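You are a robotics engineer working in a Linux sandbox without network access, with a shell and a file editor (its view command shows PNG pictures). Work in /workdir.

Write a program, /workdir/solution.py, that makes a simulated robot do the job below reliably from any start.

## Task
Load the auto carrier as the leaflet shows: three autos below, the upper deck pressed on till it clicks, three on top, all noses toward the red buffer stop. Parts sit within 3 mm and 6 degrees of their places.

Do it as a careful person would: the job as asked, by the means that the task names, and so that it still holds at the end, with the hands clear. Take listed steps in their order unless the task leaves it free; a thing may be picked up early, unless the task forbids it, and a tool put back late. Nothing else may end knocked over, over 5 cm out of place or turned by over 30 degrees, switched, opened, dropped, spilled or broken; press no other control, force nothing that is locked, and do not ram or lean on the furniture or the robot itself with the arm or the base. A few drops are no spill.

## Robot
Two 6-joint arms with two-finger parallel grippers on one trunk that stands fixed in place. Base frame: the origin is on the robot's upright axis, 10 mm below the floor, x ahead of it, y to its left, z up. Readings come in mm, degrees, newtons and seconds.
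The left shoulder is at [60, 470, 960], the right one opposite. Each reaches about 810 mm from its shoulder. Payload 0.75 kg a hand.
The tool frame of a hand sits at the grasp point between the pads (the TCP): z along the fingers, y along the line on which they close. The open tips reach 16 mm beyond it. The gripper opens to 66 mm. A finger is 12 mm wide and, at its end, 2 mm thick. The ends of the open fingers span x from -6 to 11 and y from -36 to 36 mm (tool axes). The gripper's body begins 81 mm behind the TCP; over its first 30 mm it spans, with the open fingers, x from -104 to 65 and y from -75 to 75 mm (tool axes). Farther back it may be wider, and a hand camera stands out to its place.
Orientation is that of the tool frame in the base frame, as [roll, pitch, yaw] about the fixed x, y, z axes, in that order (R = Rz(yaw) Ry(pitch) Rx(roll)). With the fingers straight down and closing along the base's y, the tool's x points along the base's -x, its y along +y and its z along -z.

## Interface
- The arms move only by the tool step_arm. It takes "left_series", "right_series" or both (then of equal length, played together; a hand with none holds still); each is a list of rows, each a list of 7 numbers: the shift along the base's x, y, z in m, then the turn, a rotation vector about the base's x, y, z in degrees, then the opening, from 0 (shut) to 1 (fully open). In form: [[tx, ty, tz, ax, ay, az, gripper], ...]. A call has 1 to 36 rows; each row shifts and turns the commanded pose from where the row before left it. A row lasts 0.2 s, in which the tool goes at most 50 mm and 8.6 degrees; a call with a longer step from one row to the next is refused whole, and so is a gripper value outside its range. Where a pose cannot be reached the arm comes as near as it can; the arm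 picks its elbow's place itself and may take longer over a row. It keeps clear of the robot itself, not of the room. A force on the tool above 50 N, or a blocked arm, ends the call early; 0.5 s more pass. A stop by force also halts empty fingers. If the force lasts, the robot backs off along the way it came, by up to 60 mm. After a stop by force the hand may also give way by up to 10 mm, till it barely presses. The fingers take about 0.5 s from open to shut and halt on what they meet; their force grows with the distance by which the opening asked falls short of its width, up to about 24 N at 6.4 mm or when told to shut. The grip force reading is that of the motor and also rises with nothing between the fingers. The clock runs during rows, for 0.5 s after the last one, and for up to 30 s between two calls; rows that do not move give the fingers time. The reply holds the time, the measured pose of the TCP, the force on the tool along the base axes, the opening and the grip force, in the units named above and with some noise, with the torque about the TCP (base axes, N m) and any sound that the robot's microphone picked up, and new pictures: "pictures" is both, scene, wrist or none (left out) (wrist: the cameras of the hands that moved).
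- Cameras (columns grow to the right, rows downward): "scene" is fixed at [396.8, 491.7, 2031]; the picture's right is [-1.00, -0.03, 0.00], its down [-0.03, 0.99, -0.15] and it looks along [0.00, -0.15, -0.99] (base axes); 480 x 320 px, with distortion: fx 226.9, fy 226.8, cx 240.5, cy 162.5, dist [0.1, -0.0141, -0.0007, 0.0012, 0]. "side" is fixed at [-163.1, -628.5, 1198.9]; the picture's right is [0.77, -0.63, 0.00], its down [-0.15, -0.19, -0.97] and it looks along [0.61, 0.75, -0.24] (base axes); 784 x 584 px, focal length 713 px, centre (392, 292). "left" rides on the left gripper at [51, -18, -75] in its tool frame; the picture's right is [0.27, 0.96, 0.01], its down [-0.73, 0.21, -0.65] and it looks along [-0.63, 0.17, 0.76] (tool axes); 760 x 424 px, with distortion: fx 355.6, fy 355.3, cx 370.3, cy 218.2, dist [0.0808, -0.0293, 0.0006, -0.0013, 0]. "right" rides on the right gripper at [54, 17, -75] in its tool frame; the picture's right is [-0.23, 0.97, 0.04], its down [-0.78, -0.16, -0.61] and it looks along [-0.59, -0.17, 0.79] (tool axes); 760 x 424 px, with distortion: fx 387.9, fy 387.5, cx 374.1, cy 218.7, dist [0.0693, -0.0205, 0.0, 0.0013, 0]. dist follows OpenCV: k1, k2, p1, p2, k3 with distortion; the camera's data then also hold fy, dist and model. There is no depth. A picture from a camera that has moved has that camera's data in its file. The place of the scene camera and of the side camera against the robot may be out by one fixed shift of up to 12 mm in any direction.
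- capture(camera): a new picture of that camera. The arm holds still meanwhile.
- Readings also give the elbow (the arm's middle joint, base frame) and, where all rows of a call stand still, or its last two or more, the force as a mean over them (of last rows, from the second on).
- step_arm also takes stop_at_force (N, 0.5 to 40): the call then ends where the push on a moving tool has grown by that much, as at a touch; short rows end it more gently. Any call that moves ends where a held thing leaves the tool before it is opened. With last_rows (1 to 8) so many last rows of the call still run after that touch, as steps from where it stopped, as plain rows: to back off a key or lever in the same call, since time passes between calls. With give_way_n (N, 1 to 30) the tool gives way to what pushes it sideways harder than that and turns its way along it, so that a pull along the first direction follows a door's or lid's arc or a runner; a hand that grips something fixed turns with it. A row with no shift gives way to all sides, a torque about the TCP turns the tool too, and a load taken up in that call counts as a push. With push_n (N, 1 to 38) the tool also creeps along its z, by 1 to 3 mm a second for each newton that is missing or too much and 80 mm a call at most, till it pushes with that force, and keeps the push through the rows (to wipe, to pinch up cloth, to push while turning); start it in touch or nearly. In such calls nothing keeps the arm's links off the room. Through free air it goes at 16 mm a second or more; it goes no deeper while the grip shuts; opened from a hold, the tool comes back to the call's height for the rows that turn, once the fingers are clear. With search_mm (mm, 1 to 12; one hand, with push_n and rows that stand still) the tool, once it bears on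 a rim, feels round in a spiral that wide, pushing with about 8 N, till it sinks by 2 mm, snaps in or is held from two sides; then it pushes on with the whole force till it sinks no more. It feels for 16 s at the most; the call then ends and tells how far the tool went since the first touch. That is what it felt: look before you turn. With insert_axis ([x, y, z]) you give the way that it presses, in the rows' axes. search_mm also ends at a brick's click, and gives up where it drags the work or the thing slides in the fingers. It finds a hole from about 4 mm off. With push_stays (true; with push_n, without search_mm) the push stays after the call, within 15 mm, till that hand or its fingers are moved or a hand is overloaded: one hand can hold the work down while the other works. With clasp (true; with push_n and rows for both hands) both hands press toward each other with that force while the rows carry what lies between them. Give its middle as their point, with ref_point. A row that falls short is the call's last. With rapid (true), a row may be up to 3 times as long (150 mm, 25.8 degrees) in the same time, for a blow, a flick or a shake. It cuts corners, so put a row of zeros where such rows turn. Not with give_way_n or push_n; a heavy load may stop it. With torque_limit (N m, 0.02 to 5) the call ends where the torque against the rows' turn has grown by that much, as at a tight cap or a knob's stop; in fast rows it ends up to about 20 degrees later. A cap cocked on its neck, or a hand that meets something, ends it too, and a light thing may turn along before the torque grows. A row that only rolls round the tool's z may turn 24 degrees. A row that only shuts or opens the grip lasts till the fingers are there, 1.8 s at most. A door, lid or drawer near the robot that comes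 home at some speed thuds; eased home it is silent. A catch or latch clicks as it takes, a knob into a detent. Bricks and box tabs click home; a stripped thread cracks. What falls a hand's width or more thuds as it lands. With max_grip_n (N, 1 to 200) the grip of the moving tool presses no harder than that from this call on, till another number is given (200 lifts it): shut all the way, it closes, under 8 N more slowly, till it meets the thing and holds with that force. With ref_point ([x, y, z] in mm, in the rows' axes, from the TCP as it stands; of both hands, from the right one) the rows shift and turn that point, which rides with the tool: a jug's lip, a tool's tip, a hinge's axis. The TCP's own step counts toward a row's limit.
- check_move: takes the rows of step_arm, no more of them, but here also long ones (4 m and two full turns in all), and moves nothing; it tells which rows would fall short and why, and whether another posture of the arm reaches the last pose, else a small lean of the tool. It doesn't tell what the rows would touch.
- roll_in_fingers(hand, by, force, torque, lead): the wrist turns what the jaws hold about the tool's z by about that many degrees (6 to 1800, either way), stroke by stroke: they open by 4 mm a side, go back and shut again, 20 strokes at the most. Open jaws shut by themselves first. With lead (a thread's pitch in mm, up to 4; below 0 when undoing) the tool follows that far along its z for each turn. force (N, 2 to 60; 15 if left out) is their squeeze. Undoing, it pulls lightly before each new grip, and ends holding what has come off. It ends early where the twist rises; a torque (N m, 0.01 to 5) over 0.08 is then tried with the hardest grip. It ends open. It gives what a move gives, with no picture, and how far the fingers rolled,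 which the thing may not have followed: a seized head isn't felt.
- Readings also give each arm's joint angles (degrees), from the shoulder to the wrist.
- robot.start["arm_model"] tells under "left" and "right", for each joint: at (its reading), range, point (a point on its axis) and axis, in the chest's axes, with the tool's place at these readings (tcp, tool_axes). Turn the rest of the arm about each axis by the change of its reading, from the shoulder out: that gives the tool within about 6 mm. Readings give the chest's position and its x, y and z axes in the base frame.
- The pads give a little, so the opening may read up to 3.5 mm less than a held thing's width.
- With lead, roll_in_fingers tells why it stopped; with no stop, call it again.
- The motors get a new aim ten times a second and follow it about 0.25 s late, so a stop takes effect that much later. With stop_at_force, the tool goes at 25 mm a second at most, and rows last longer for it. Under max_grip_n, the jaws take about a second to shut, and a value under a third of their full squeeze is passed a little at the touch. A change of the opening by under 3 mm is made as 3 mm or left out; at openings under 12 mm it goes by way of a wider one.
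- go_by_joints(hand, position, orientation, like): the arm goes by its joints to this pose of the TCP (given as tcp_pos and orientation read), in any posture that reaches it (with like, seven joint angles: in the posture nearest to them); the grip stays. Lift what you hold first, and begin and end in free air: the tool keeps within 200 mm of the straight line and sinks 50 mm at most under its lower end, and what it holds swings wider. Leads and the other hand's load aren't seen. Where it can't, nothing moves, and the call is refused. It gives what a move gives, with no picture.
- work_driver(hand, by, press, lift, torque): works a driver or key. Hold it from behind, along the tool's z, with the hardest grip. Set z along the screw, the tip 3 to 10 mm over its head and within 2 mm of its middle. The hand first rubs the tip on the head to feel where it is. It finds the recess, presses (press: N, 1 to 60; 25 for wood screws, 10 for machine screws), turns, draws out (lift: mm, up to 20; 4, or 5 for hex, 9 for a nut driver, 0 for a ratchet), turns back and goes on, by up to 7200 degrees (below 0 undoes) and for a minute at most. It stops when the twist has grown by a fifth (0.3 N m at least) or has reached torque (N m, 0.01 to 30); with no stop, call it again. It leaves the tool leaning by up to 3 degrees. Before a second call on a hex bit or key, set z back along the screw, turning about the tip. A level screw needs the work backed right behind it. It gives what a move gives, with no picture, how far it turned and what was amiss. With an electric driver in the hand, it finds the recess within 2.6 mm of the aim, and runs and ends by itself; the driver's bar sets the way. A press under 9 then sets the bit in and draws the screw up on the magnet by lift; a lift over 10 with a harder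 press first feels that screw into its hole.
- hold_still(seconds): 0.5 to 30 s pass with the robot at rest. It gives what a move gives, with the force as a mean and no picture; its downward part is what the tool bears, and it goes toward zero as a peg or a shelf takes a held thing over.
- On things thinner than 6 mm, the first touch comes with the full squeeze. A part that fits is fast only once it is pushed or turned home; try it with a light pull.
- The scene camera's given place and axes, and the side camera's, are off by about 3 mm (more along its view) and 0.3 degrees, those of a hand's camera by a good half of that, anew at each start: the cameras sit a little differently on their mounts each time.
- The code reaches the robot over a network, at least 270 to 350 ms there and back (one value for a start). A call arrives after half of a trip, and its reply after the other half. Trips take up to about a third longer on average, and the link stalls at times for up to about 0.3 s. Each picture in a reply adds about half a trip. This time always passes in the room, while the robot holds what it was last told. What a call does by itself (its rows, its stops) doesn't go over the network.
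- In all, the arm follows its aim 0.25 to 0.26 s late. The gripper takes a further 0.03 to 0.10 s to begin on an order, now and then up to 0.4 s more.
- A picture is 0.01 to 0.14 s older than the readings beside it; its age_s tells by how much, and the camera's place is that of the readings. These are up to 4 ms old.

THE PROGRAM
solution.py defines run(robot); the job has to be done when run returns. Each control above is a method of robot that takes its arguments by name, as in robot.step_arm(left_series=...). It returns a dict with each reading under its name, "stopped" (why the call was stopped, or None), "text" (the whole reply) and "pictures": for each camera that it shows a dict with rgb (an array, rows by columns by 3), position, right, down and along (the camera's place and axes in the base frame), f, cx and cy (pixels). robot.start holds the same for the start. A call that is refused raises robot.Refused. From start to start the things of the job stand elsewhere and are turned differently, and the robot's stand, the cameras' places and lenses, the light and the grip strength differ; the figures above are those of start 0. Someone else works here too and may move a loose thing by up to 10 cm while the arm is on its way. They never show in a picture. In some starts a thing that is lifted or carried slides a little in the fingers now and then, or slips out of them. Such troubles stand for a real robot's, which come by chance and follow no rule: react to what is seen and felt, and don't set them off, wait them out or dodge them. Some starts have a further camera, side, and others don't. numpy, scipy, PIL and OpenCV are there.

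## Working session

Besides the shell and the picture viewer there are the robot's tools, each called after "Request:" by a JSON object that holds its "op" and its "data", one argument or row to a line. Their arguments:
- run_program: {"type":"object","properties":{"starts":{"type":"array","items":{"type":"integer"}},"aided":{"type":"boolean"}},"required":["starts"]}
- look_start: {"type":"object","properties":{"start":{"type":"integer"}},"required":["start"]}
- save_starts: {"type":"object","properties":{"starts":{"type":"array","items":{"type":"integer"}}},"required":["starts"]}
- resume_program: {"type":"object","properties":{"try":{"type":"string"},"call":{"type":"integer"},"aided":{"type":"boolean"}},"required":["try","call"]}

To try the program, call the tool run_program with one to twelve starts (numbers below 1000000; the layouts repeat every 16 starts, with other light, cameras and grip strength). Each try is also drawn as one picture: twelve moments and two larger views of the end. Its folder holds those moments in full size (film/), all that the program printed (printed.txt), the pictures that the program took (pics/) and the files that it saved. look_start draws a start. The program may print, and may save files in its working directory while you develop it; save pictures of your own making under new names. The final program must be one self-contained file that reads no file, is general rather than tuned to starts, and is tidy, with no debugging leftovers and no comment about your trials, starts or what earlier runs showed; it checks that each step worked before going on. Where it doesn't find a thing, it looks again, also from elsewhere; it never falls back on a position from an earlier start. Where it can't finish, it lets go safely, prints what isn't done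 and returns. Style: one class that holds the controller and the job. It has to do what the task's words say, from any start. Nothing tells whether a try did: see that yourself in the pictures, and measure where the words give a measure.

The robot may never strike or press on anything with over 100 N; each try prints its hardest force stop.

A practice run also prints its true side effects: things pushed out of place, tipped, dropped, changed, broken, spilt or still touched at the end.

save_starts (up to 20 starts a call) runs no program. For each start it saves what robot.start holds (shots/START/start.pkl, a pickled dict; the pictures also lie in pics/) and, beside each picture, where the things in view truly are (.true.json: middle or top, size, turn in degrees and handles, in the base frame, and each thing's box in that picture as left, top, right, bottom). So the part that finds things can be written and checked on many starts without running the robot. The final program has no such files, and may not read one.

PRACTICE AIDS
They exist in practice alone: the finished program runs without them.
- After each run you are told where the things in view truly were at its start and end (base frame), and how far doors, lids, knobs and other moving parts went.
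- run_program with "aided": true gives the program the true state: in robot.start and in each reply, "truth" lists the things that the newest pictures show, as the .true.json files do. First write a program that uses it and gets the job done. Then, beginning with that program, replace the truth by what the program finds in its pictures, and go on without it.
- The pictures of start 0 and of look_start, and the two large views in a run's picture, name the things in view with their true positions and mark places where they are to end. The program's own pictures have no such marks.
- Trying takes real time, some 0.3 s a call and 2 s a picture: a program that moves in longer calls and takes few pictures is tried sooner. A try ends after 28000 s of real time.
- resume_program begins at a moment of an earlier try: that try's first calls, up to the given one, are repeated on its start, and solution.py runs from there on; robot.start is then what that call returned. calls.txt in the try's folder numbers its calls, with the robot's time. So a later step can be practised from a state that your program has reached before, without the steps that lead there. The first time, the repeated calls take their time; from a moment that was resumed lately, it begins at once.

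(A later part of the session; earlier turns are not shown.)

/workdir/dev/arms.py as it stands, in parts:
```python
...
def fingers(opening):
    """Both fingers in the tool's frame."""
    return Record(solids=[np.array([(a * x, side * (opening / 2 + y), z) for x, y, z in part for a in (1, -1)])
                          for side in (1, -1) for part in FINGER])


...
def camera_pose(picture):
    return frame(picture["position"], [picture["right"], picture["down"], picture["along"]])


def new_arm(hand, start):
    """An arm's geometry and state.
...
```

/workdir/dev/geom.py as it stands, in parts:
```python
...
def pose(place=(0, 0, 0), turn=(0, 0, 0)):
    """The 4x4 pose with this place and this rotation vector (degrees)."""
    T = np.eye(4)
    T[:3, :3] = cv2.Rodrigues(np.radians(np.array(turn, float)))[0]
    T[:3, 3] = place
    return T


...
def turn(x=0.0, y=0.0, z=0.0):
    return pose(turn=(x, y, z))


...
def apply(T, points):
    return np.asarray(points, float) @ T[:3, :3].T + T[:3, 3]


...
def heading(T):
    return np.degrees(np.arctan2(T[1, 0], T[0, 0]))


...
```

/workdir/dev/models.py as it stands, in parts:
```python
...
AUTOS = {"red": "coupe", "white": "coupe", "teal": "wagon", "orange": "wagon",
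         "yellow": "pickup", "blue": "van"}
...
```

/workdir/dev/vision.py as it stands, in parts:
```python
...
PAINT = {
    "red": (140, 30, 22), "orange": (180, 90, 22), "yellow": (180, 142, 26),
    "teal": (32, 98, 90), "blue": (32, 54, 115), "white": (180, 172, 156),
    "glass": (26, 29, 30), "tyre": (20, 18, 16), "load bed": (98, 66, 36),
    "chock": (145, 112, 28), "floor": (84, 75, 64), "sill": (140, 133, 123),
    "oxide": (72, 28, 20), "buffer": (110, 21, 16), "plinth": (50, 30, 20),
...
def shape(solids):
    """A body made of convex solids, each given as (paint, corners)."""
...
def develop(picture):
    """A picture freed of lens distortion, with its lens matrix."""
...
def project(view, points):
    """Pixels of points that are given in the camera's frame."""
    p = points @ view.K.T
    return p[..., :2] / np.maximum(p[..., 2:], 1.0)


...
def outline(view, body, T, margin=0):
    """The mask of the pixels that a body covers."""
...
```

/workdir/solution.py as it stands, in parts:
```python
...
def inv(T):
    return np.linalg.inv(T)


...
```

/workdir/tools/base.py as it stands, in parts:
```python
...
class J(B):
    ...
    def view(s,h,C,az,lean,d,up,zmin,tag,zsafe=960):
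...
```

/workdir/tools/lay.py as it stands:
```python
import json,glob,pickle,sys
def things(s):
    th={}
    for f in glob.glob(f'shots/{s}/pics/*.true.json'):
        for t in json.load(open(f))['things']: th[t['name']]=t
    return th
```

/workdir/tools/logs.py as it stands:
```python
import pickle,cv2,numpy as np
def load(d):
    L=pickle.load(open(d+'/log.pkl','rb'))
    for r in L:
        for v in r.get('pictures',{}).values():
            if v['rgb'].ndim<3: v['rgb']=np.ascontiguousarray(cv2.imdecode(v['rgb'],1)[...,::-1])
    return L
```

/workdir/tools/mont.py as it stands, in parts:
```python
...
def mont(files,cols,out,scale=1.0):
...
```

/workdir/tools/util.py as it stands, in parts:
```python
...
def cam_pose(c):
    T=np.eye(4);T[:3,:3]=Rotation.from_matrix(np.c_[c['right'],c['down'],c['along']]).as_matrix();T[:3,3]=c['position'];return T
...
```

```bash
cd /workdir && export OMP_NUM_THREADS=1 && cat runs/008_start0/notes.txt | head -12; cat runs/008_start5/notes.txt | head -7; cat tools/mont.py; python3 - <<'E'
import sys; sys.path.insert(0,'tools')
from util import *
ims=[]
for s in (0,1,2,3):
    L=load(f'runs/008_start{s}')
    P=[list(r['pictures'].values())[0]['rgb'] for r in L[1:] if r['pictures']]
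    ims.append(np.hstack([cv2.resize(p[...,::-1],None,fx=.75,fy=.75) for p in P[:3]]))
cv2.imwrite('view/a.png',np.vstack(ims))
E
```

```text
1 drive left 1 [ 294.   198.3 1110. ] err [ 0.1 -0.6 -7.3 -0.1  0.   0. ]
2 drive left 6 [ 287.34  396.83 1105.45] err [-2.64  1.67  3.25 -0.   -0.63 -0.33]
4 drive left 5 [ 265.52  466.86 1105.04] err [ 0.08  1.24 -0.04  0.02 -0.35  0.03]
6 drive left 9 [ 285.13  539.14 1105.22] err [ 3.17 -0.24 -5.82 -0.46  0.93  0.21]
8 drive right 5 [ 371.37 -169.76 1005.94] err [-0.77  1.56 -7.74  0.41  0.58 -0.35]
10 drive right 14 [470.   -56.76 994.5 ] err [ -0.1   -2.74 -15.9   -1.89   1.47   0.25]
11 Traceback (most recent call last):
  File "solution.py", line 778, in tapped
    try: main(t)
         ~~~~^^^
  File "solution.py", line 791, in main
    j.drive(R, hand_pose(p, az, lean)); j.snap(R)
1 drive left 2 [ 355.   221.4 1110. ] err [  1.   -0.9 -11.1   0.1   0.2  -0. ]
2 drive left 6 [ 287.34  396.83 1105.45] err [-2.04  0.17  5.35 -0.05 -0.84 -0.38]
4 drive left 5 [ 265.52  466.86 1105.04] err [-0.92  0.84  0.66 -0.15 -0.11  0.73]
6 drive left 9 [ 285.13  539.14 1105.22] err [ 1.17 -0.84 -2.02 -0.15  0.28 -0.13]
8 drive right 3 [ 371.37 -169.76 1005.94] err [ -0.27  -1.54 -10.24   0.17   0.74  -0.23]
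10 drive right 14 [470.   -56.76 994.5 ] err [ 1.3   2.16 -1.8  -1.    0.18  0.08]
11 Traceback (most recent call last):
import sys,cv2,numpy as np
def mont(files,cols,out,scale=1.0):
    ims=[cv2.imread(f) if isinstance(f,str) else f for f in files]
    ims=[cv2.resize(i,None,fx=scale,fy=scale,interpolation=cv2.INTER_AREA if scale<1 else cv2.INTER_CUBIC) for i in ims]
    h=max(i.shape[0] for i in ims);w=max(i.shape[1] for i in ims)
    rows=(len(ims)+cols-1)//cols
    M=np.zeros((rows*h,cols*w,3),np.uint8)
    for k,i in enumerate(ims):
        M[k//cols*h:k//cols*h+i.shape[0],k%cols*w:k%cols*w+i.shape[1]]=i
    cv2.imwrite(out,M)
if __name__=='__main__':
    mont(sys.argv[4:],int(sys.argv[2]),sys.argv[1],float(sys.argv[3]))
```

View /workdir/view/a.png

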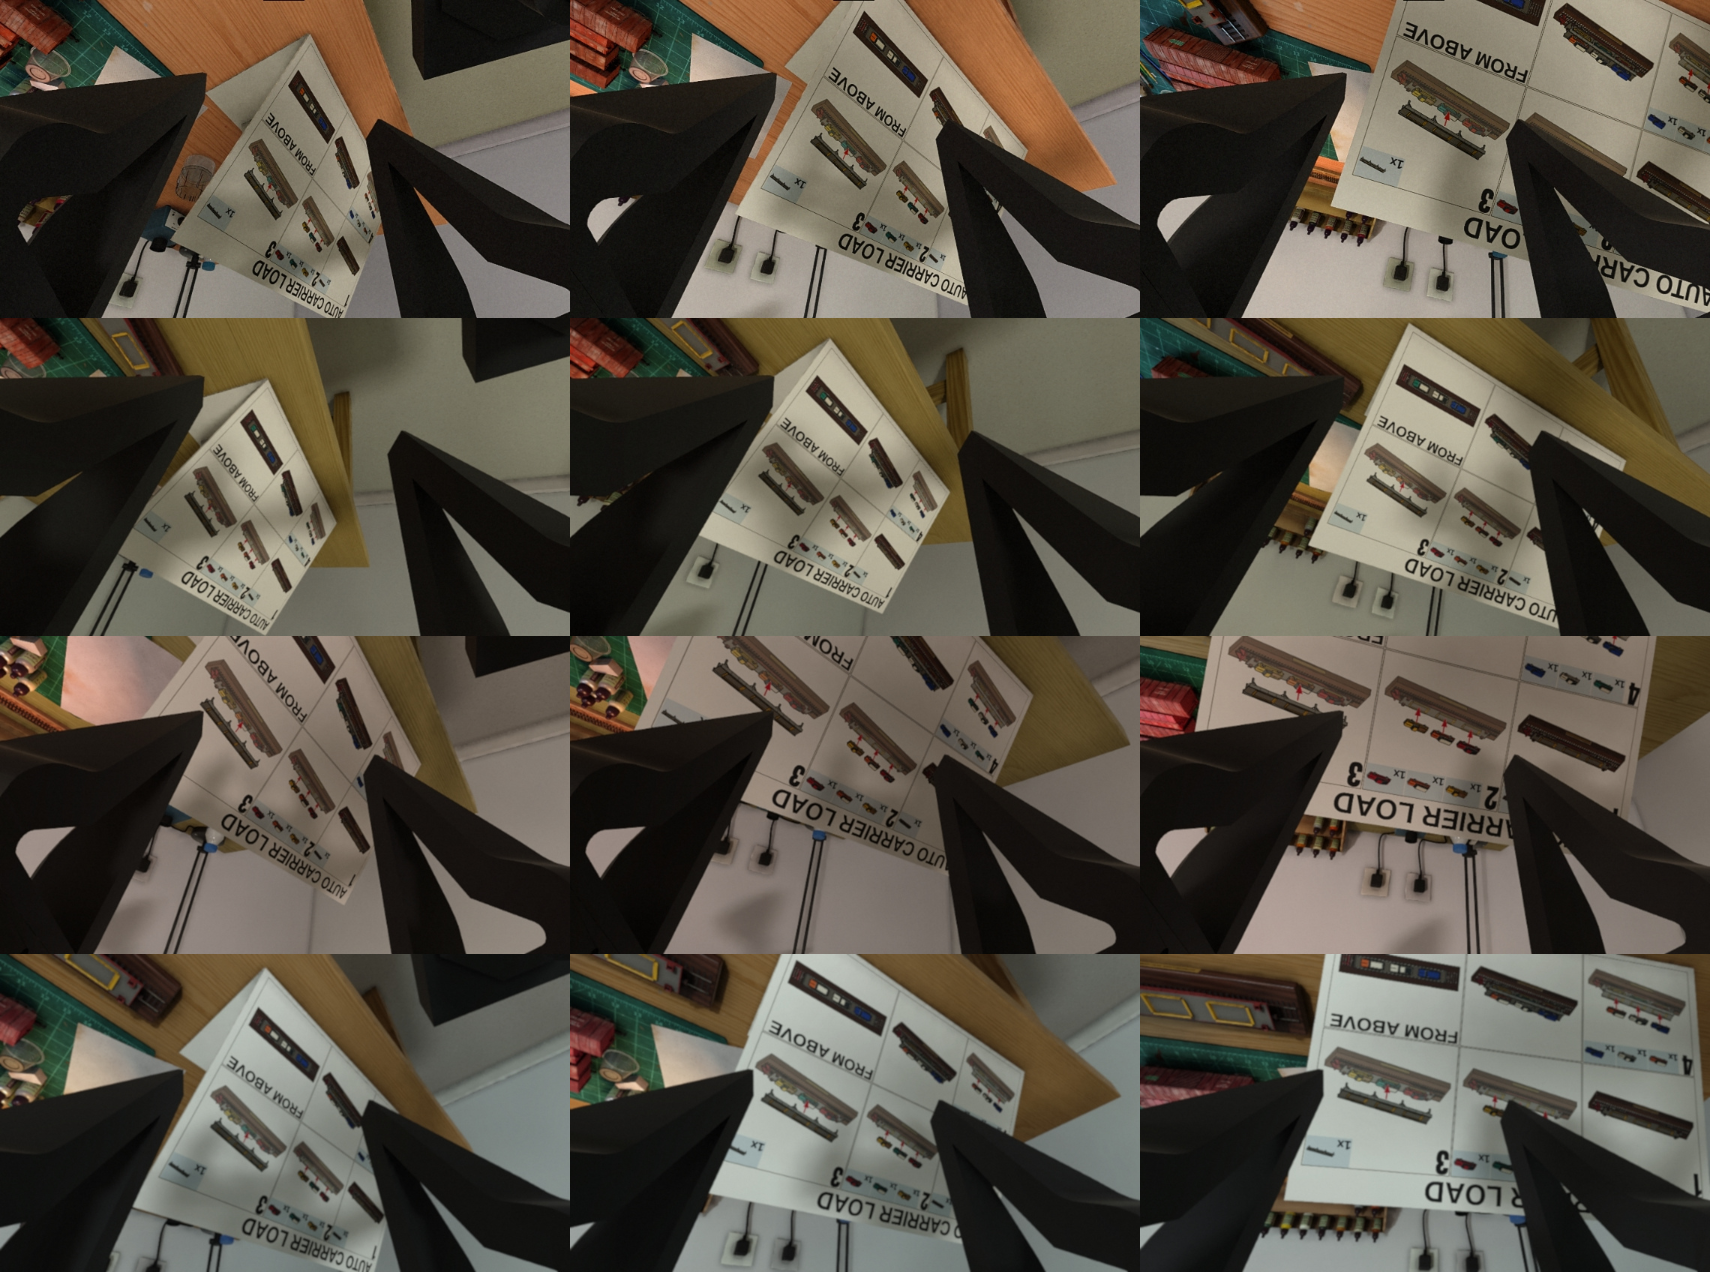

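```bash
cd /workdir && export OMP_NUM_THREADS=1 && python3 - <<'E'
import sys; sys.path.insert(0,'tools')
from util import *
L=load('runs/008_start1')
R=[r for r in L[1:] if r['pictures']]
v=develop(R[1]['pictures']['left'])
cv2.imwrite('view/a.png',cv2.resize(np.clip(v.rgb[:,140:560,::-1]*1.3,0,255),None,fx=3,fy=3,interpolation=cv2.INTER_CUBIC))
print(v.K); print(cam_pose(R[1]['pictures']['left']))
for s in range(12):
    t=[t for n,t in things(s).items() if 'leaf' in n]
    print(s,[(x['centre'],x.get('size'),x['yaw']) for x in t])
E
```

```text
[[376.3   0.  382.7]
 [  0.  376.3 214. ]
 [  0.    0.    1. ]]
[[  -0.74    0.27    0.62  218.3 ]
 [   0.66    0.47    0.58  419.5 ]
 [  -0.14    0.84   -0.53 1155.6 ]
 [   0.      0.      0.      1.  ]]
0 []
1 []
2 []
3 []
4 []
5 []
6 []
7 []
8 []
9 []
10 [([413.0, 558.0, 928.0], [403.0, 185.0, 254.0], -81.0)]
11 [][ WARN:0@0.376] global loadsave.cpp:1063 imwrite_ Unsupported depth image for selected encoder is fallbacked to CV_8U.
```

View /workdir/view/a.png

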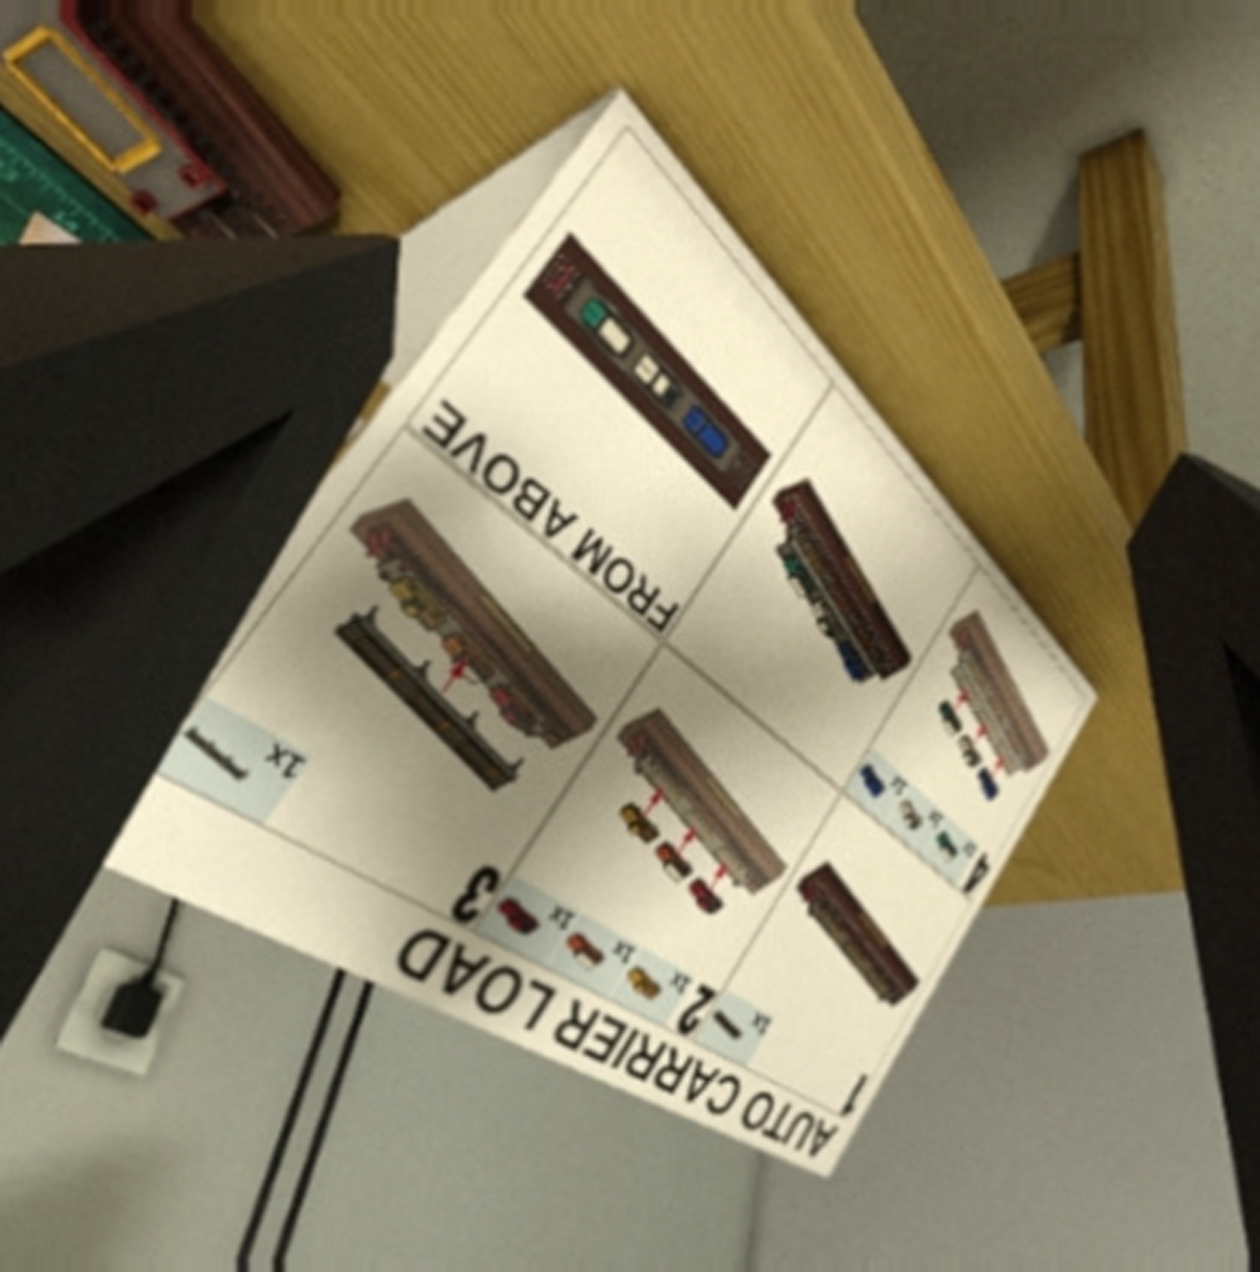

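```bash
cd /workdir && export OMP_NUM_THREADS=1 && python3 - <<'E' 2>&1 | grep -v WARN
import sys; sys.path.insert(0,'tools')
from util import *
L=load('runs/008_start1')
R=[r for r in L[1:] if r['pictures']]
v=develop(R[1]['pictures']['left'])
px=(np.array([(1099,696),(620,88),(105,862),(831,1177)])+.5)/3-.5+(140,0)
W,Hh=403,270
P=np.array([(0,0),(W,0),(W,Hh),(0,Hh)],float)
ok,rv,tv=cv2.solvePnP(np.c_[P,np.zeros(4)],px,v.K,None,flags=cv2.SOLVEPNP_IPPE)
T=cam_pose(R[1]['pictures']['left'])@pose(tv.ravel(),np.degrees(rv.ravel()))
print(T, project(v,apply(pose(tv.ravel(),np.degrees(rv.ravel())),np.c_[P,np.zeros(4)]))-px)
k=3
H=cv2.getPerspectiveTransform(px.astype(np.float32),np.float32([(0,Hh*k),(W*k,Hh*k),(W*k,0),(0,0)]))
im=cv2.warpPerspective(np.clip(v.rgb[...,::-1]*1.3,0,255).astype(np.uint8),H,(W*k,Hh*k),flags=cv2.INTER_CUBIC)
cv2.imwrite('view/a.png',im)
for s in range(12):
    L=load(f'runs/008_start{s}')
    t={t['name']:t for r in L for t in (r.get('truth') or [])} if not isinstance(L[0].get('truth'),dict) else None
    if t is None: print(L[0]['truth'].keys());break
    print(s,[(x['centre'],x.get('size'),x['yaw']) for n,x in t.items() if 'leaf' in n])
E
```

```text
[[ -0.15   0.48  -0.86 462.14]
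 [ -0.99  -0.06   0.14 918.79]
 [  0.02   0.87   0.48 834.93]
 [  0.     0.     0.     1.  ]] [[-3.43  2.05]
 [ 7.44 -0.75]
 [-8.87  4.65]
 [ 3.79 -4.17]]
0 [([363.0, 715.0, 941.0], [414.0, 190.0, 262.0], -81.0)]
1 [([528.0, 707.0, 932.0], [401.0, 184.0, 253.0], -95.0)]
2 [([377.0, 598.0, 931.0], [407.0, 187.0, 257.0], -80.0)]
3 [([383.0, 675.0, 924.0], [415.0, 190.0, 262.0], -76.0)]
4 [([418.0, 652.0, 915.0], [388.0, 178.0, 245.0], -89.0)]
5 [([361.0, 683.0, 929.0], [396.0, 182.0, 250.0], -75.0)]
6 [([316.0, 687.0, 925.0], [399.0, 183.0, 252.0], -72.0)]
7 [([382.0, 613.0, 917.0], [388.0, 178.0, 245.0], -76.0)]
8 [([353.0, 607.0, 936.0], [414.0, 190.0, 261.0], -83.0)]
9 [([383.0, 660.0, 924.0], [418.0, 192.0, 264.0], -80.0)]
10 [([413.0, 558.0, 928.0], [403.0, 185.0, 254.0], -81.0)]
11 [([469.0, 673.0, 923.0], [404.0, 185.0, 255.0], -99.0)]
```

View /workdir/view/a.png

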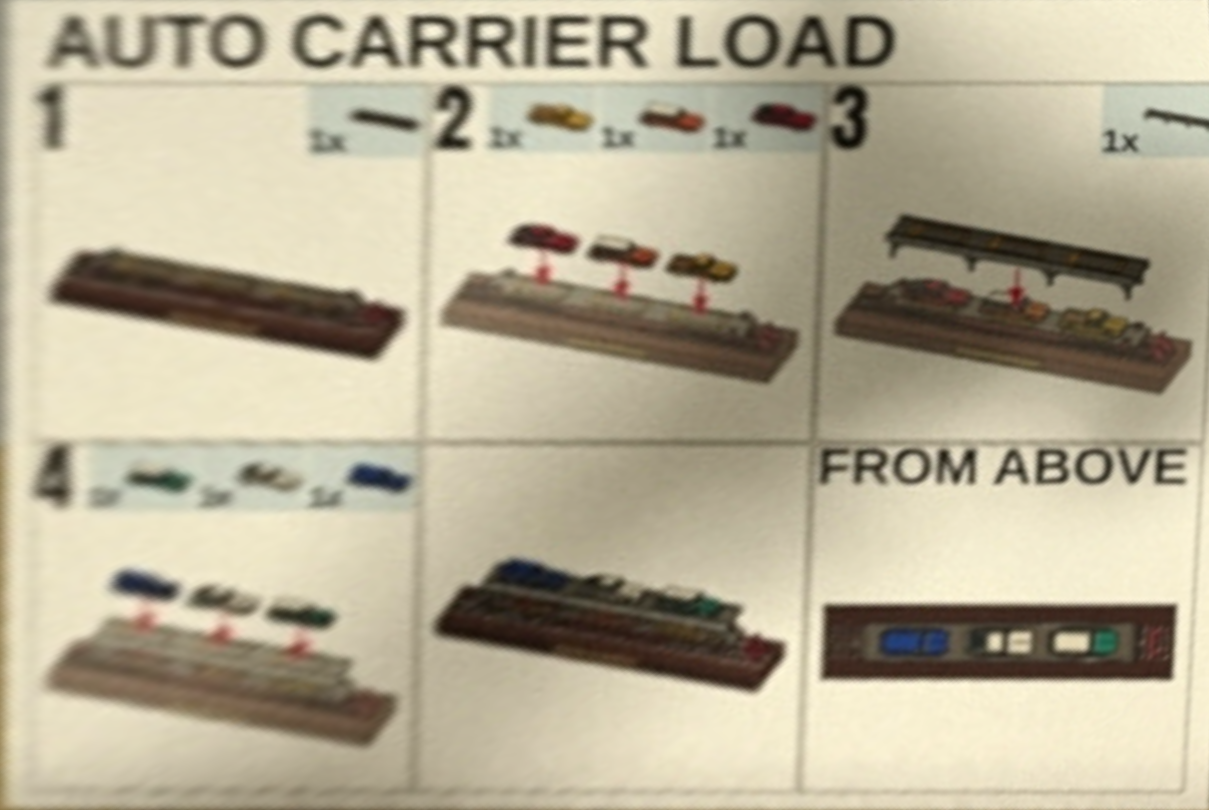

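```bash
cd /workdir && export OMP_NUM_THREADS=1 && python3 - <<'E' 2>&1 | grep -v WARN
import sys; sys.path.insert(0,'tools')
from util import *
L=load('runs/008_start1')
R=[r for r in L[1:] if r['pictures']]
v=develop(R[1]['pictures']['left'])
px=(np.array([(1099,696),(620,88),(105,862),(831,1177)])+.5)/3-.5+(140,0)
W,Hh,k=403,270,3
H=cv2.getPerspectiveTransform(px.astype(np.float32),np.float32([(0,Hh*k),(W*k,Hh*k),(W*k,0),(0,0)]))
g=np.float32([(33,84),(430,84),(828,84),(30,438),(422,440),(812,441),(1201,443),(28,789),(414,790),(799,791),(1183,792)])
u=np.float32([(0,0),(1,0),(2,0),(0,1),(1,1),(2,1),(3,1),(0,2),(1,2),(2,2),(3,2)])
gp=cv2.perspectiveTransform(g[None],np.linalg.inv(H))[0]
for asp in (.85,.9,.95,1,1.05):
    P=np.c_[(u-(1.5,1))*(128,128*asp),np.zeros(len(u))]
    ok,rv,tv=cv2.solvePnP(P,gp.astype(float),v.K,None)
    T=pose(tv.ravel(),np.degrees(rv.ravel()))
    print(asp,np.abs(project(v,apply(T,P))-gp).mean(),(cam_pose(R[1]['pictures']['left'])@T)[:3].ravel())
G=cv2.findHomography(gp,(u-(1.5,1))*128)[0]
print(cv2.perspectiveTransform(px[None],G))
S=np.array([[3,0,210*3],[0,3,170*3],[0,0,1]])
im=cv2.warpPerspective(np.clip(v.rgb[...,::-1]*1.3,0,255).astype(np.uint8),S@G,(420*3,310*3),flags=cv2.INTER_CUBIC)
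cv2.imwrite('view/a.png',im)
E
```

```text
0.85 3.4132618869763305 [ -0.16  -0.52   0.84 483.27  -0.99   0.06  -0.15 695.1    0.02  -0.85  -0.52 956.77]
0.9 2.031826616666376 [ -0.13  -0.51   0.85 492.66  -0.99   0.07  -0.11 703.    -0.    -0.86  -0.51 948.84]
0.95 0.7377286417332075 [ -0.1   -0.5    0.86 502.12  -0.99   0.07  -0.08 710.96  -0.02  -0.86  -0.5  940.78]
1 0.5844836239530715 [ -0.08  -0.49   0.87 511.61  -1.     0.08  -0.04 718.98  -0.05  -0.87  -0.49 932.61]
1.05 1.7719857416848106 [ -0.05  -0.48   0.88 521.09  -1.     0.08  -0.01 727.02  -0.07  -0.87  -0.48 924.39]
[[[-201.02  135.9 ]
  [ 200.78  135.01]
  [ 186.71 -158.3 ]
  [-203.2  -156.76]]]
```

View /workdir/view/a.png

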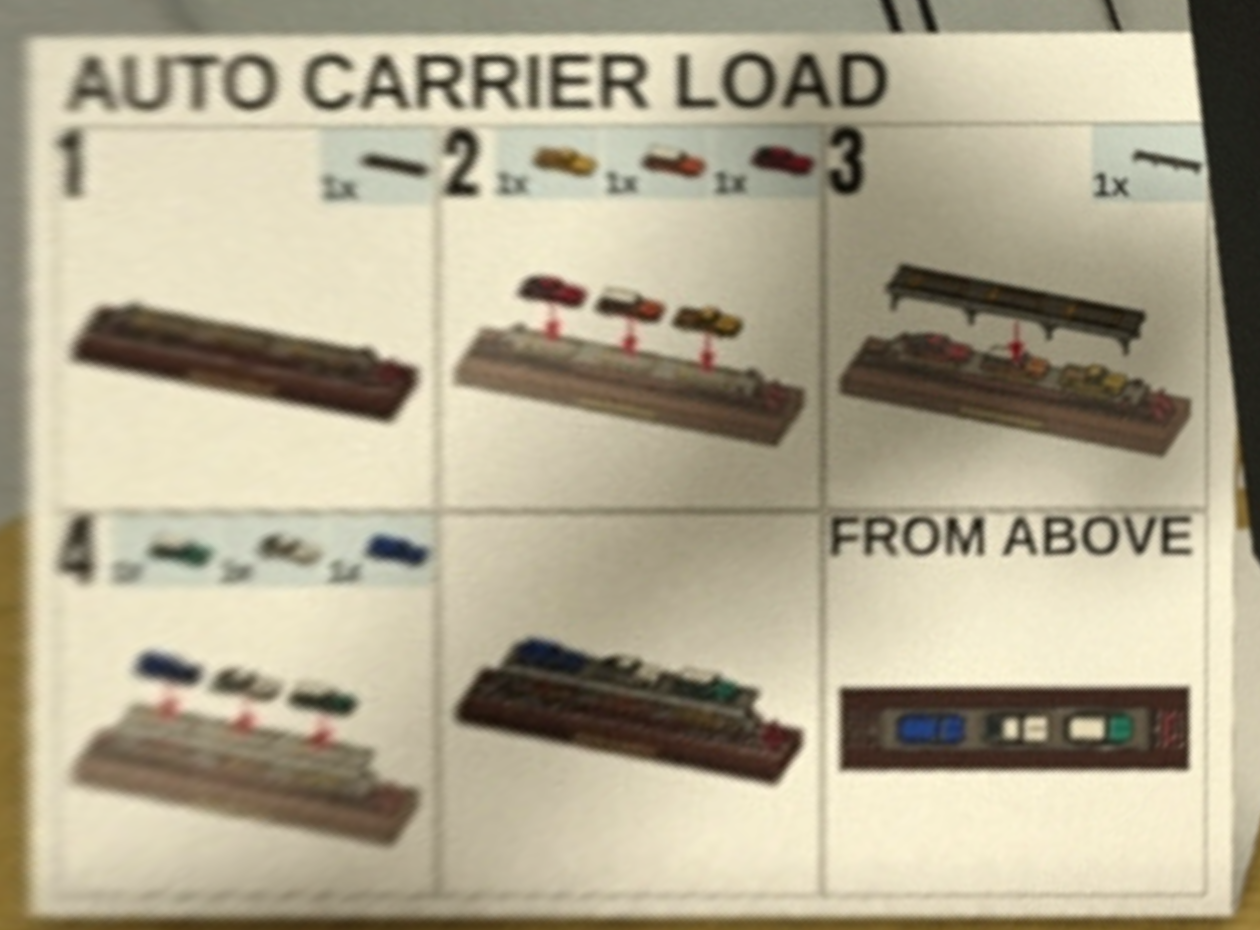

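```bash
cd /workdir && export OMP_NUM_THREADS=1 && cat > dev/leaflet.py <<'E'
from models import *
# ---- BEGIN
# ----------------------------------------------------------- the leaflet

PAGE = np.array([402.0, 293.0])
PAGE_LEAN = 30.0
DRAWINGS = [
    (0.35, [(14, 6), (287, 6), (287, 25), (14, 25)]),
    (0.80, [(15, 106), (24, 90), (36, 89), (130, 112), (121, 128)]),
    (0.45, [(143, 115), (152, 97), (164, 97), (259, 119), (249, 136)]),
    (0.45, [(271, 119), (280, 101), (301, 100), (388, 122), (379, 140)]),
    (0.70, [(287, 84), (292, 76), (373, 92), (369, 101)]),
    (0.40, [(15, 248), (36, 222), (116, 239), (130, 252), (121, 270)]),
    (0.80, [(143, 226), (166, 201), (243, 216), (259, 231), (249, 249)]),
    (0.35, [(268, 161), (388, 161), (388, 173), (268, 173)]),
    (0.75, [(271, 217), (388, 217), (388, 245), (271, 245)]),
]
# Where the page shows the auto of each bay: the lower ones, then the upper ones, rearmost first.
DRAWN_AUTOS = [[(175, 84)], [(201, 89)], [(227, 95)],
               [(47, 210), (301, 231)], [(73, 216), (329, 231)], [(98, 221), (357, 231)]]


def page_pattern(cell):
    """How dark the page's print is, in cells of this size (mm)."""
    page = np.zeros(PAGE[::-1].astype(int), np.float32)
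    for darkness, corners in DRAWINGS:
        cv2.fillPoly(page, [np.int32(corners)], darkness)
    for spots in DRAWN_AUTOS:
        cv2.ellipse(page, spots[0], (11, 5), 11, 0, 360, 0.6, -1)
    return cv2.resize(page, None, fx=1 / cell, fy=1 / cell, interpolation=cv2.INTER_AREA)


def flatten(view, H, size, cell):
    """A plane that H (mm to pixels) maps into the picture: its colours as parts of the paper's, and its mask."""
    H = H @ [[cell, 0, cell / 2], [0, cell, cell / 2], [0, 0, 1]]
    rgb, seen = (cv2.warpPerspective(image, H, size, flags=cv2.WARP_INVERSE_MAP | cv2.INTER_LINEAR)
                 for image in (view.smooth, view.clear.astype(np.float32)))
    paper = cv2.morphologyEx(rgb, cv2.MORPH_CLOSE, np.ones((2 * int(22 / cell) + 1,) * 2))
    return (rgb + 2) / (paper + 2), (seen > 0.99).astype(np.float32)


def correlation(image, seen, pattern):
    """At each place, how well a pattern fits the seen part of an image, weighted by how much of it is seen."""
    def over(a, b):
        return cv2.filter2D(a, -1, b / b.size, borderType=cv2.BORDER_CONSTANT)

    flat = np.ones_like(pattern)
    n = np.maximum(over(seen, flat), 0.01)
    a, b = over(image * seen, flat) / n, over(seen, pattern) / n
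    spread = (over(image ** 2 * seen, flat) / n - a ** 2 + 0.003) * (over(seen, pattern ** 2) / n - b ** 2 + 0.003)
    return (over(image * seen, pattern) / n - a * b) * np.sqrt(n / np.abs(spread))


def find_page(view):
    """The homography from the leaflet's page (mm) to the picture, or None."""
    coarse, fine, guesses = page_pattern(5), page_pattern(2), []
    for turned, distance in product(range(-30, 91, 10), np.geomspace(110, 520, 17)):
        R = (inv(view.pose) @ turn(z=heading(view.pose) - 180 - turned) @ turn(x=-90 - PAGE_LEAN))[:3, :3]
        middle = distance * R[2, :2] / max(R[2, 2], 0.5)
        H = view.K @ R @ np.c_[np.eye(3, 2), [*(middle - (400, 300)), distance]]
        colours, seen = flatten(view, H, (160, 120), 5)
        _, score, _, at = cv2.minMaxLoc(correlation(1 - colours.mean(2), seen, coarse))
        guesses.append((score, H @ np.c_[np.eye(3, 2), [*(5 * np.array(at) - PAGE / 2), 1]]))
    best, least = None, 0.8
    for _, H in sorted(guesses, key=lambda guess: -guess[0])[:4]:
        try:
            for blur in (21, 11, 7):
                colours, seen = flatten(view, H, fine.shape[::-1], 2)
                score, warp = cv2.findTransformECC(fine, 1 - colours.mean(2), np.eye(3, dtype=np.float32),
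                                                   cv2.MOTION_HOMOGRAPHY, (3, 30, 1e-4),
                                                   cv2.erode(seen, np.ones((5, 5))).astype(np.uint8), blur)
                H = H @ np.diag([2, 2, 1]) @ warp @ np.diag([0.5, 0.5, 1])
        except cv2.error:
            continue
        if score > least and seen.mean() > 0.4:
            best, least = H, score
    view.page_score = least  #DEV
    return best


def page_pose(view, H):
    """The page's pose in the camera's frame, with the origin at its top left corner."""
    points = np.array([(x, y, 0) for x in (0.2, 0.5, 0.8) for y in (0.2, 0.8)]) * [*PAGE, 0]
    _, spin, place = cv2.solvePnP(points, cv2.perspectiveTransform(points[None, :, :2], H), view.K, None)
    return pose(place.ravel(), np.degrees(spin.ravel()))


def drawn_paints(view, H):
    """For each drawn auto in view: its bay, and how much of each auto's paint it shows."""
    colours, seen = flatten(view, H, PAGE.astype(int), 1)
    readings = []
    for bay, spots in enumerate(DRAWN_AUTOS):
        for x, y in spots:
            if seen[y - 7:y + 8, x - 14:x + 15].all():
                hue, strength, light = cv2.split(cv2.cvtColor(colours[y - 4:y + 5, x - 11:x + 12], cv2.COLOR_RGB2HSV))
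                aims = cv2.cvtColor(np.float32([[PAINT[name] for name in AUTOS]]), cv2.COLOR_RGB2HSV)[0, :, 0]
                apart = (hue[..., None] - aims + 180) % 360 - 180
                vivid = np.clip(4 * strength - 1.2, 0, 1) * np.clip(4 * light, 0, 1)
                shares = (vivid[..., None] * np.exp(-0.5 * (apart / np.where(aims > 90, 25, 10)) ** 2)).mean((0, 1))
                shares[list(AUTOS).index("white")] = 0.02
                readings.append((bay, shares / shares.sum()))
    return readings
E
sed -i '1s/.*/from leaflet import */' dev/arms.py
cat > tools/leaf1.py <<'E'
import sys; sys.path.insert(0,'tools')
from util import *
from arms import *
def mkview(L,r,hand):
    arm=new_arm(hand,L[0]);p=r['pictures'][hand];v=develop(p);v.pose=camera_pose(p)
    v.clear&=1-outline(v,fingers(66),inv(arm.mount),7);v.clear[:8]=0
    return v
if __name__=='__main__':
  ims=[]
  for s in range(12):
    L=load(f'runs/008_start{s}')
    for k,r in enumerate([r for r in L[1:] if r['pictures']][:3]):
        v=mkview(L,r,'left');t=time.time();H=find_page(v);t=time.time()-t
        if H is None: print(s,k,'none');ims.append(np.zeros((147,201,3),np.uint8));continue
        T=v.pose@page_pose(v,H)
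        print(s,k,'%.2f %.1fs'%(v.page_score,t),apply(T,(201,146,0)).round(),round(heading(T)),' '.join('%d%s%.1f'%(b,list(AUTOS)[sh.argmax()][0],sh.max()) for b,sh in drawn_paints(v,H)))
        c,seen=flatten(v,H,(201,147),2);ims.append(np.clip(c[...,::-1]*seen[...,None]*240,0,255).astype(np.uint8))
  mont(ims,6,'view/a.png',1.4)
E
python3 tools/leaf1.py
```

```text
0 0 0.92 2.3s [365. 717. 972.] -82 0r0.7 1t0.6 2y0.7 3b0.9 4w1.0 5o0.7
0 1 0.91 2.2s [356. 721. 971.] -82 0r0.8 1t0.7 2y0.7 3b0.9 4w1.0 5o0.7
0 2 0.92 2.1s [344. 726. 959.] -82 5o0.7
1 0 0.92 2.2s [522. 722. 944.] -94 0r0.8 1o0.5 2y0.6 3w1.0 3b0.9 4w1.0 4w1.0 5w1.0 5t0.8
1 1 0.92 2.0s [520. 721. 942.] -94 0r0.8 1o0.5 2y0.6 3w0.5 3b0.9 4w1.0 4w1.0 5w1.0 5t0.8
1 2 0.91 2.1s [511. 718. 936.] -93 0r0.9 1r0.5 2y0.5 3b0.9 4w1.0 5t0.8
2 0 0.92 2.2s [345. 597. 922.] -78 0r0.9 1r0.5 2y0.5 3b0.9
2 1 0.87 2.3s [349. 592. 920.] -78 0r0.9 1r0.5 2y0.5 3b0.9 4w1.0 5t0.6
2 2 0.87 2.4s [358. 581. 928.] -79 0r0.9 1r0.5 2y0.5
3 0 0.92 2.3s [368. 661. 929.] -75 0r0.8 1w0.5 2y0.6 3b0.9 4w1.0 5o0.5
3 1 0.92 2.2s [367. 664. 932.] -75 0r0.8 1t0.6 2y0.6 3b0.7 3b0.9 4w1.0 4w1.0 5r0.5 5o0.5
3 2 0.94 2.2s [363. 669. 935.] -75 3b0.8 3b0.9 4w1.0 4w1.0 5r0.6
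4 0 0.92 2.2s [407. 666. 899.] -87 0r0.8 1o0.7 2y0.7 3w1.0 3b0.9 4w1.0 4w1.0 5w1.0 5t0.8
4 1 0.93 2.2s [411. 663. 904.] -87 0r0.8 1o0.6 2y0.7 3b0.9 4w1.0 5t0.7
4 2 0.91 2.1s [409. 660. 909.] -87 1o0.7 2y0.7 3b0.9 3b0.9 4w1.0 4w1.0 5t0.6
5 0 0.90 2.3s [341. 691. 922.] -73 0r0.8 1w0.5 2y0.6 3b0.9 4w1.0 5o0.6
5 1 0.93 2.2s [345. 687. 923.] -73 2y0.6 3b0.8 3b0.9 4w1.0 4w1.0 5o0.6 5o0.7
5 2 0.94 2.2s [348. 681. 925.] -73 3b0.9 3b0.9 4w1.0 4w1.0 5o0.6 5o0.7
6 0 0.95 2.2s [289. 683. 916.] -70 3b0.9 4w1.0 5o0.7
6 1 0.91 2.3s [293. 679. 916.] -70 3b0.8 4w1.0 5o0.7
6 2 0.87 2.2s [300. 687. 911.] -70 0r0.8 1t0.8 2y0.6
7 0 0.93 2.2s [355. 624. 903.] -71 0r0.9 1r0.5 2o0.5 3b0.9 4w1.0 5t0.9
7 1 0.90 2.2s [362. 617. 906.] -71 0r0.9 1r0.5 2o0.5 3b0.8 4w1.0 5w0.6
7 2 none
8 0 0.91 2.4s [321. 604. 941.] -80 0r0.8 1o0.6 2y0.7 3b0.9 4w1.0
8 1 0.90 2.2s [325. 606. 938.] -80 0r0.8 1o0.7 2y0.7 3b0.9 4w1.0 5t0.6
8 2 0.89 2.2s [326. 598. 942.] -81 1o0.7 2y0.7 3b0.9
9 0 0.91 2.2s [366. 673. 958.] -79 0r0.9 1t0.7 2y0.7 3b0.9 4w1.0 5o0.7
9 1 0.91 2.2s [357. 672. 947.] -79 0r0.9 1t0.7 2y0.6 3b0.9 4w1.0 5o0.7
9 2 0.91 2.3s [347. 659. 929.] -80 2y0.6 3b0.9 4w1.0 5o0.6
10 0 0.91 2.3s [396. 547. 925.] -80 0r0.8 1o0.6 2y0.7 3b0.9 4w1.0 5w1.0
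10 1 0.91 2.3s [399. 548. 930.] -80 0r0.9 1o0.6 2y0.7 3b0.9 4w1.0 5t0.6
10 2 0.88 2.2s [398. 553. 935.] -80 0r0.9 1o0.5 2y0.7 3b0.9 4w1.0 5t0.7
11 0 0.91 2.2s [440. 662. 895.] -95 0r0.5 1w1.0 2y0.6 3w1.0 3b0.9 4w1.0 4w1.0 5w1.0 5o0.8
11 1 0.91 2.2s [450. 660. 909.] -96 0r0.7 1w0.5 2y0.7 3b0.9 4w1.0 5o0.4
11 2 0.91 2.2s [459. 672. 928.] -94 0r0.8 1t0.5 2y0.7 3b0.9 4w1.0 4w1.0 5o0.7
```

View /workdir/view/a.png

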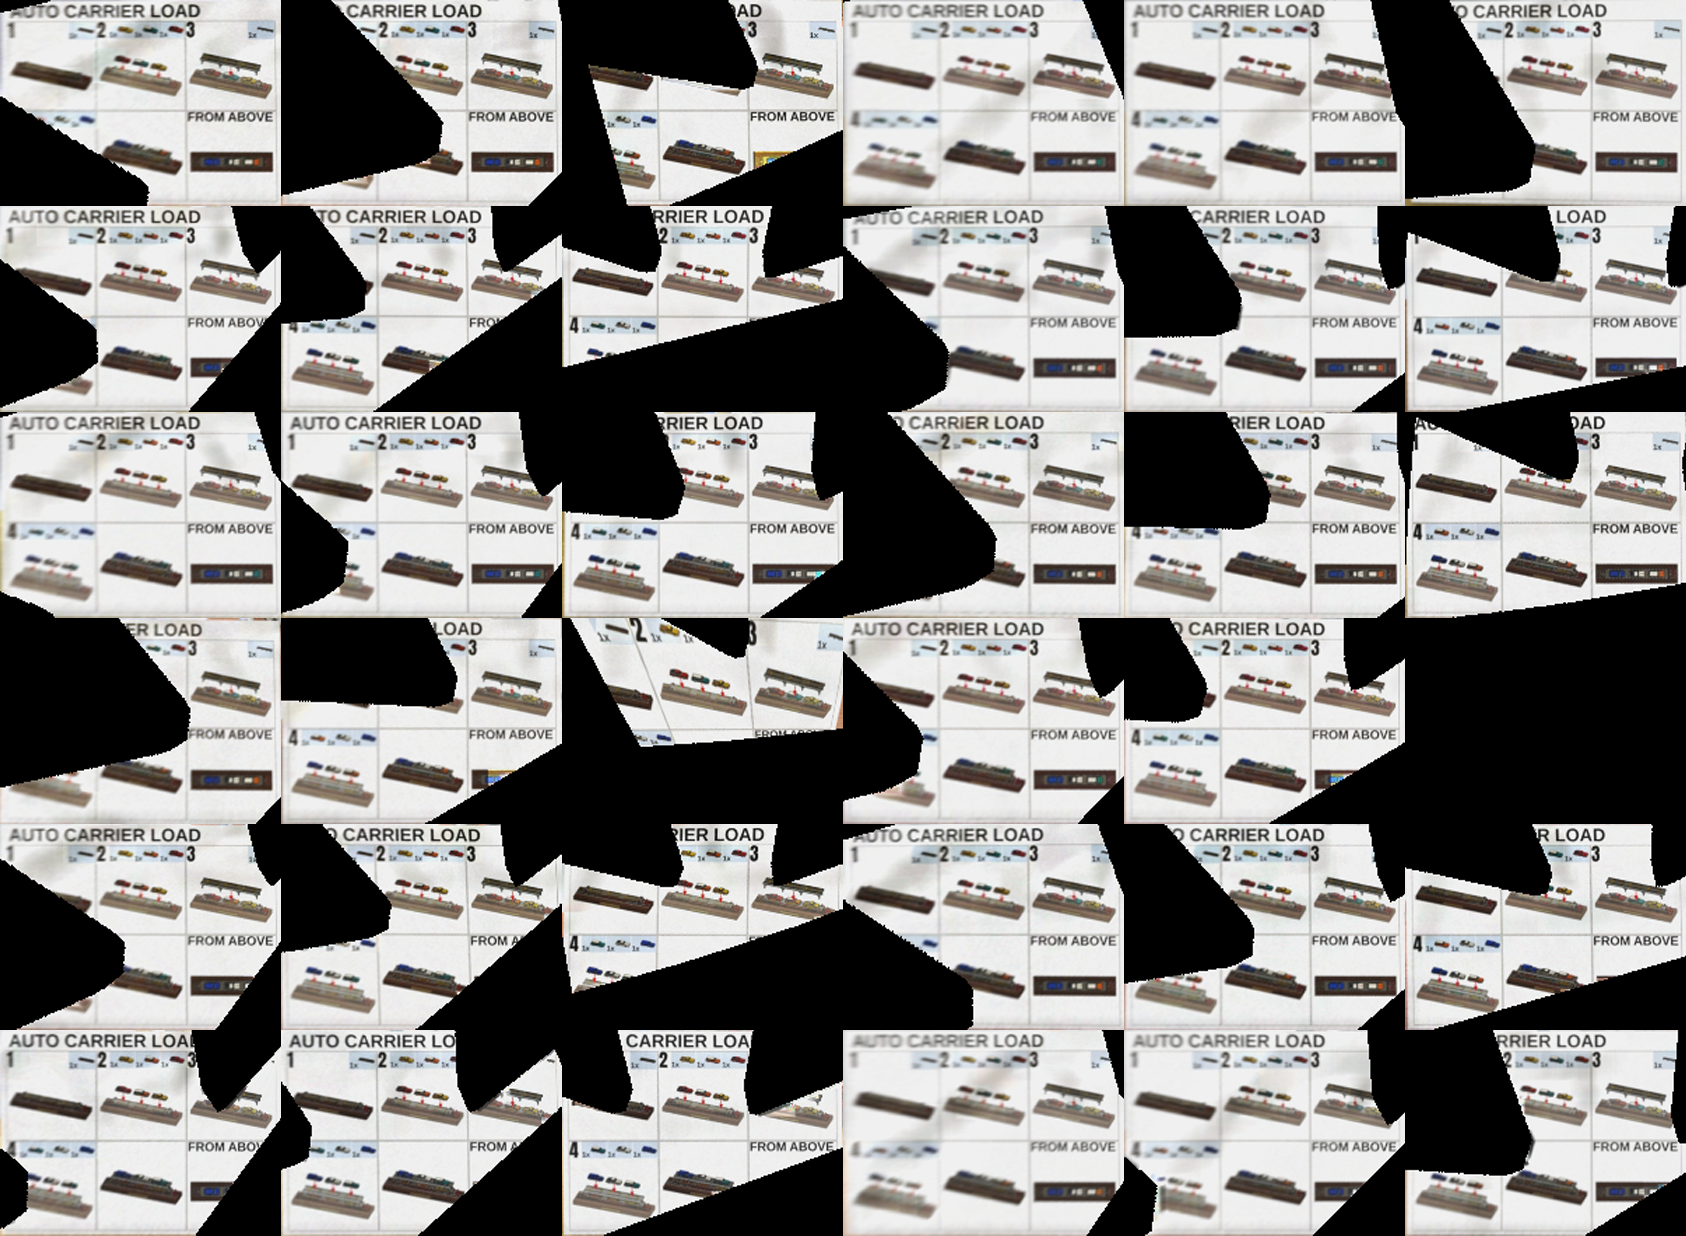

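```bash
cd /workdir && export OMP_NUM_THREADS=1 && cat > tools/leaf2.py <<'E'
from leaf1 import *
D={}
for s in range(12):
    L=load(f'runs/008_start{s}')
    tb=s in(0,3,5,6,9,11,15)
    order=['red','teal' if tb else 'orange','yellow','blue','white','orange' if tb else 'teal']
    for k,r in enumerate([r for r in L[1:] if r['pictures']][:3]):
        v=mkview(L,r,'left');H=find_page(v)
        if H is None: continue
        points = np.array([(x, y, 0) for x in (0.2, 0.5, 0.8) for y in (0.2, 0.8)]) * [*PAGE, 0]
        back=cv2.perspectiveTransform(project(v,apply(page_pose(v,H),points))[None],inv(H))[0]
        print('%d/%d %.1f'%(s,k,np.abs(back-points[:,:2]).max()),end=' ')
        rgb=cv2.warpPerspective(v.smooth,H,(402,293),flags=cv2.WARP_INVERSE_MAP|1);seen=flatten(v,H,(402,293),1)[1]
        for bay,spots in enumerate(DRAWN_AUTOS):
            for j,(x,y) in enumerate(spots):
                if seen[y - 7:y + 8, x - 14:x + 15].all():
                    w=np.s_[y-25:y+26,x-20:x+21]
                    paper=np.percentile(rgb[w][seen[w]>0],88,axis=0)
                    c=rgb[y-4:y+5,x-11:x+12].mean((0,1))/paper
                    D.setdefault((order[bay],bay,j),[]).append(np.r_[np.log(c)@[1,-1,0],np.log(c)@[.5,.5,-1]])
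print()
for k,v in sorted(D.items()): print(k,len(v),np.mean(v,0),np.std(v,0),np.min(v,0),np.max(v,0))
E
PYTHONPATH=tools python3 tools/leaf2.py
```

```text
Traceback (most recent call last):
  File "/workdir/tools/leaf2.py", line 1, in <module>
    from leaf1 import *
  File "/workdir/tools/leaf1.py", line 2, in <module>
    from util import *
  File "/workdir/tools/util.py", line 3, in <module>
    from models import *
  File "/workdir/dev/models.py", line 1, in <module>
    from vision import *
  File "/workdir/dev/vision.py", line 1, in <module>
    from geom import *
  File "/workdir/dev/geom.py", line 4, in <module>
    import cv2
ModuleNotFoundError: No module named 'cv2'
```

```bash
cd /workdir && export OMP_NUM_THREADS=1 && python3 tools/leaf2.py
```

```text
0/0 0.5 0/1 1.0 0/2 1.8 1/0 0.8 1/1 0.9 1/2 0.9 2/0 1.3 2/1 2.1 2/2 1.7 3/0 0.3 3/1 1.5 3/2 1.5 4/0 0.9 4/1 0.9 4/2 1.0 5/0 0.7 5/1 1.7 5/2 1.3 6/0 1.9 6/1 1.8 6/2 18.9 7/0 0.8 7/1 1.6 8/0 0.8 8/1 2.6 8/2 2.0 9/0 0.2 9/1 1.7 9/2 1.8 10/0 1.1 10/1 2.1 10/2 1.9 11/0 0.9 11/1 1.0 11/2 1.2 
('blue', 3, 0) 17 [-0.03 -0.18] [0.02 0.07] [-0.07 -0.29] [ 0.02 -0.01]
('blue', 3, 1) 24 [-0.21 -0.69] [0.05 0.08] [-0.3  -0.87] [-0.11 -0.55]
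('orange', 1, 0) 17 [0.13 0.15] [0.02 0.03] [0.11 0.11] [0.17 0.22]
('orange', 5, 0) 10 [0.11 0.13] [0.03 0.05] [0.05 0.06] [0.18 0.24]
('orange', 5, 1) 11 [0.17 0.25] [0.02 0.04] [0.14 0.18] [0.2  0.32]
('red', 0, 0) 26 [0.2  0.12] [0.04 0.03] [0.12 0.06] [0.26 0.2 ]
('teal', 1, 0) 11 [-0.06  0.01] [0.03 0.01] [-0.11 -0.02] [-0.02  0.03]
('teal', 5, 0) 10 [-0.04  0.02] [0.02 0.02] [-0.07 -0.02] [-0.    0.07]
('teal', 5, 1) 6 [-0.09  0.03] [0.01 0.02] [-0.1   0.01] [-0.07  0.05]
('white', 4, 0) 19 [0.02 0.05] [0.01 0.01] [0.   0.02] [0.03 0.07]
('white', 4, 1) 21 [0.02 0.08] [0.01 0.02] [0.01 0.05] [0.03 0.11]
('yellow', 2, 0) 30 [0.12 0.32] [0.02 0.07] [0.06 0.2 ] [0.16 0.54]
```

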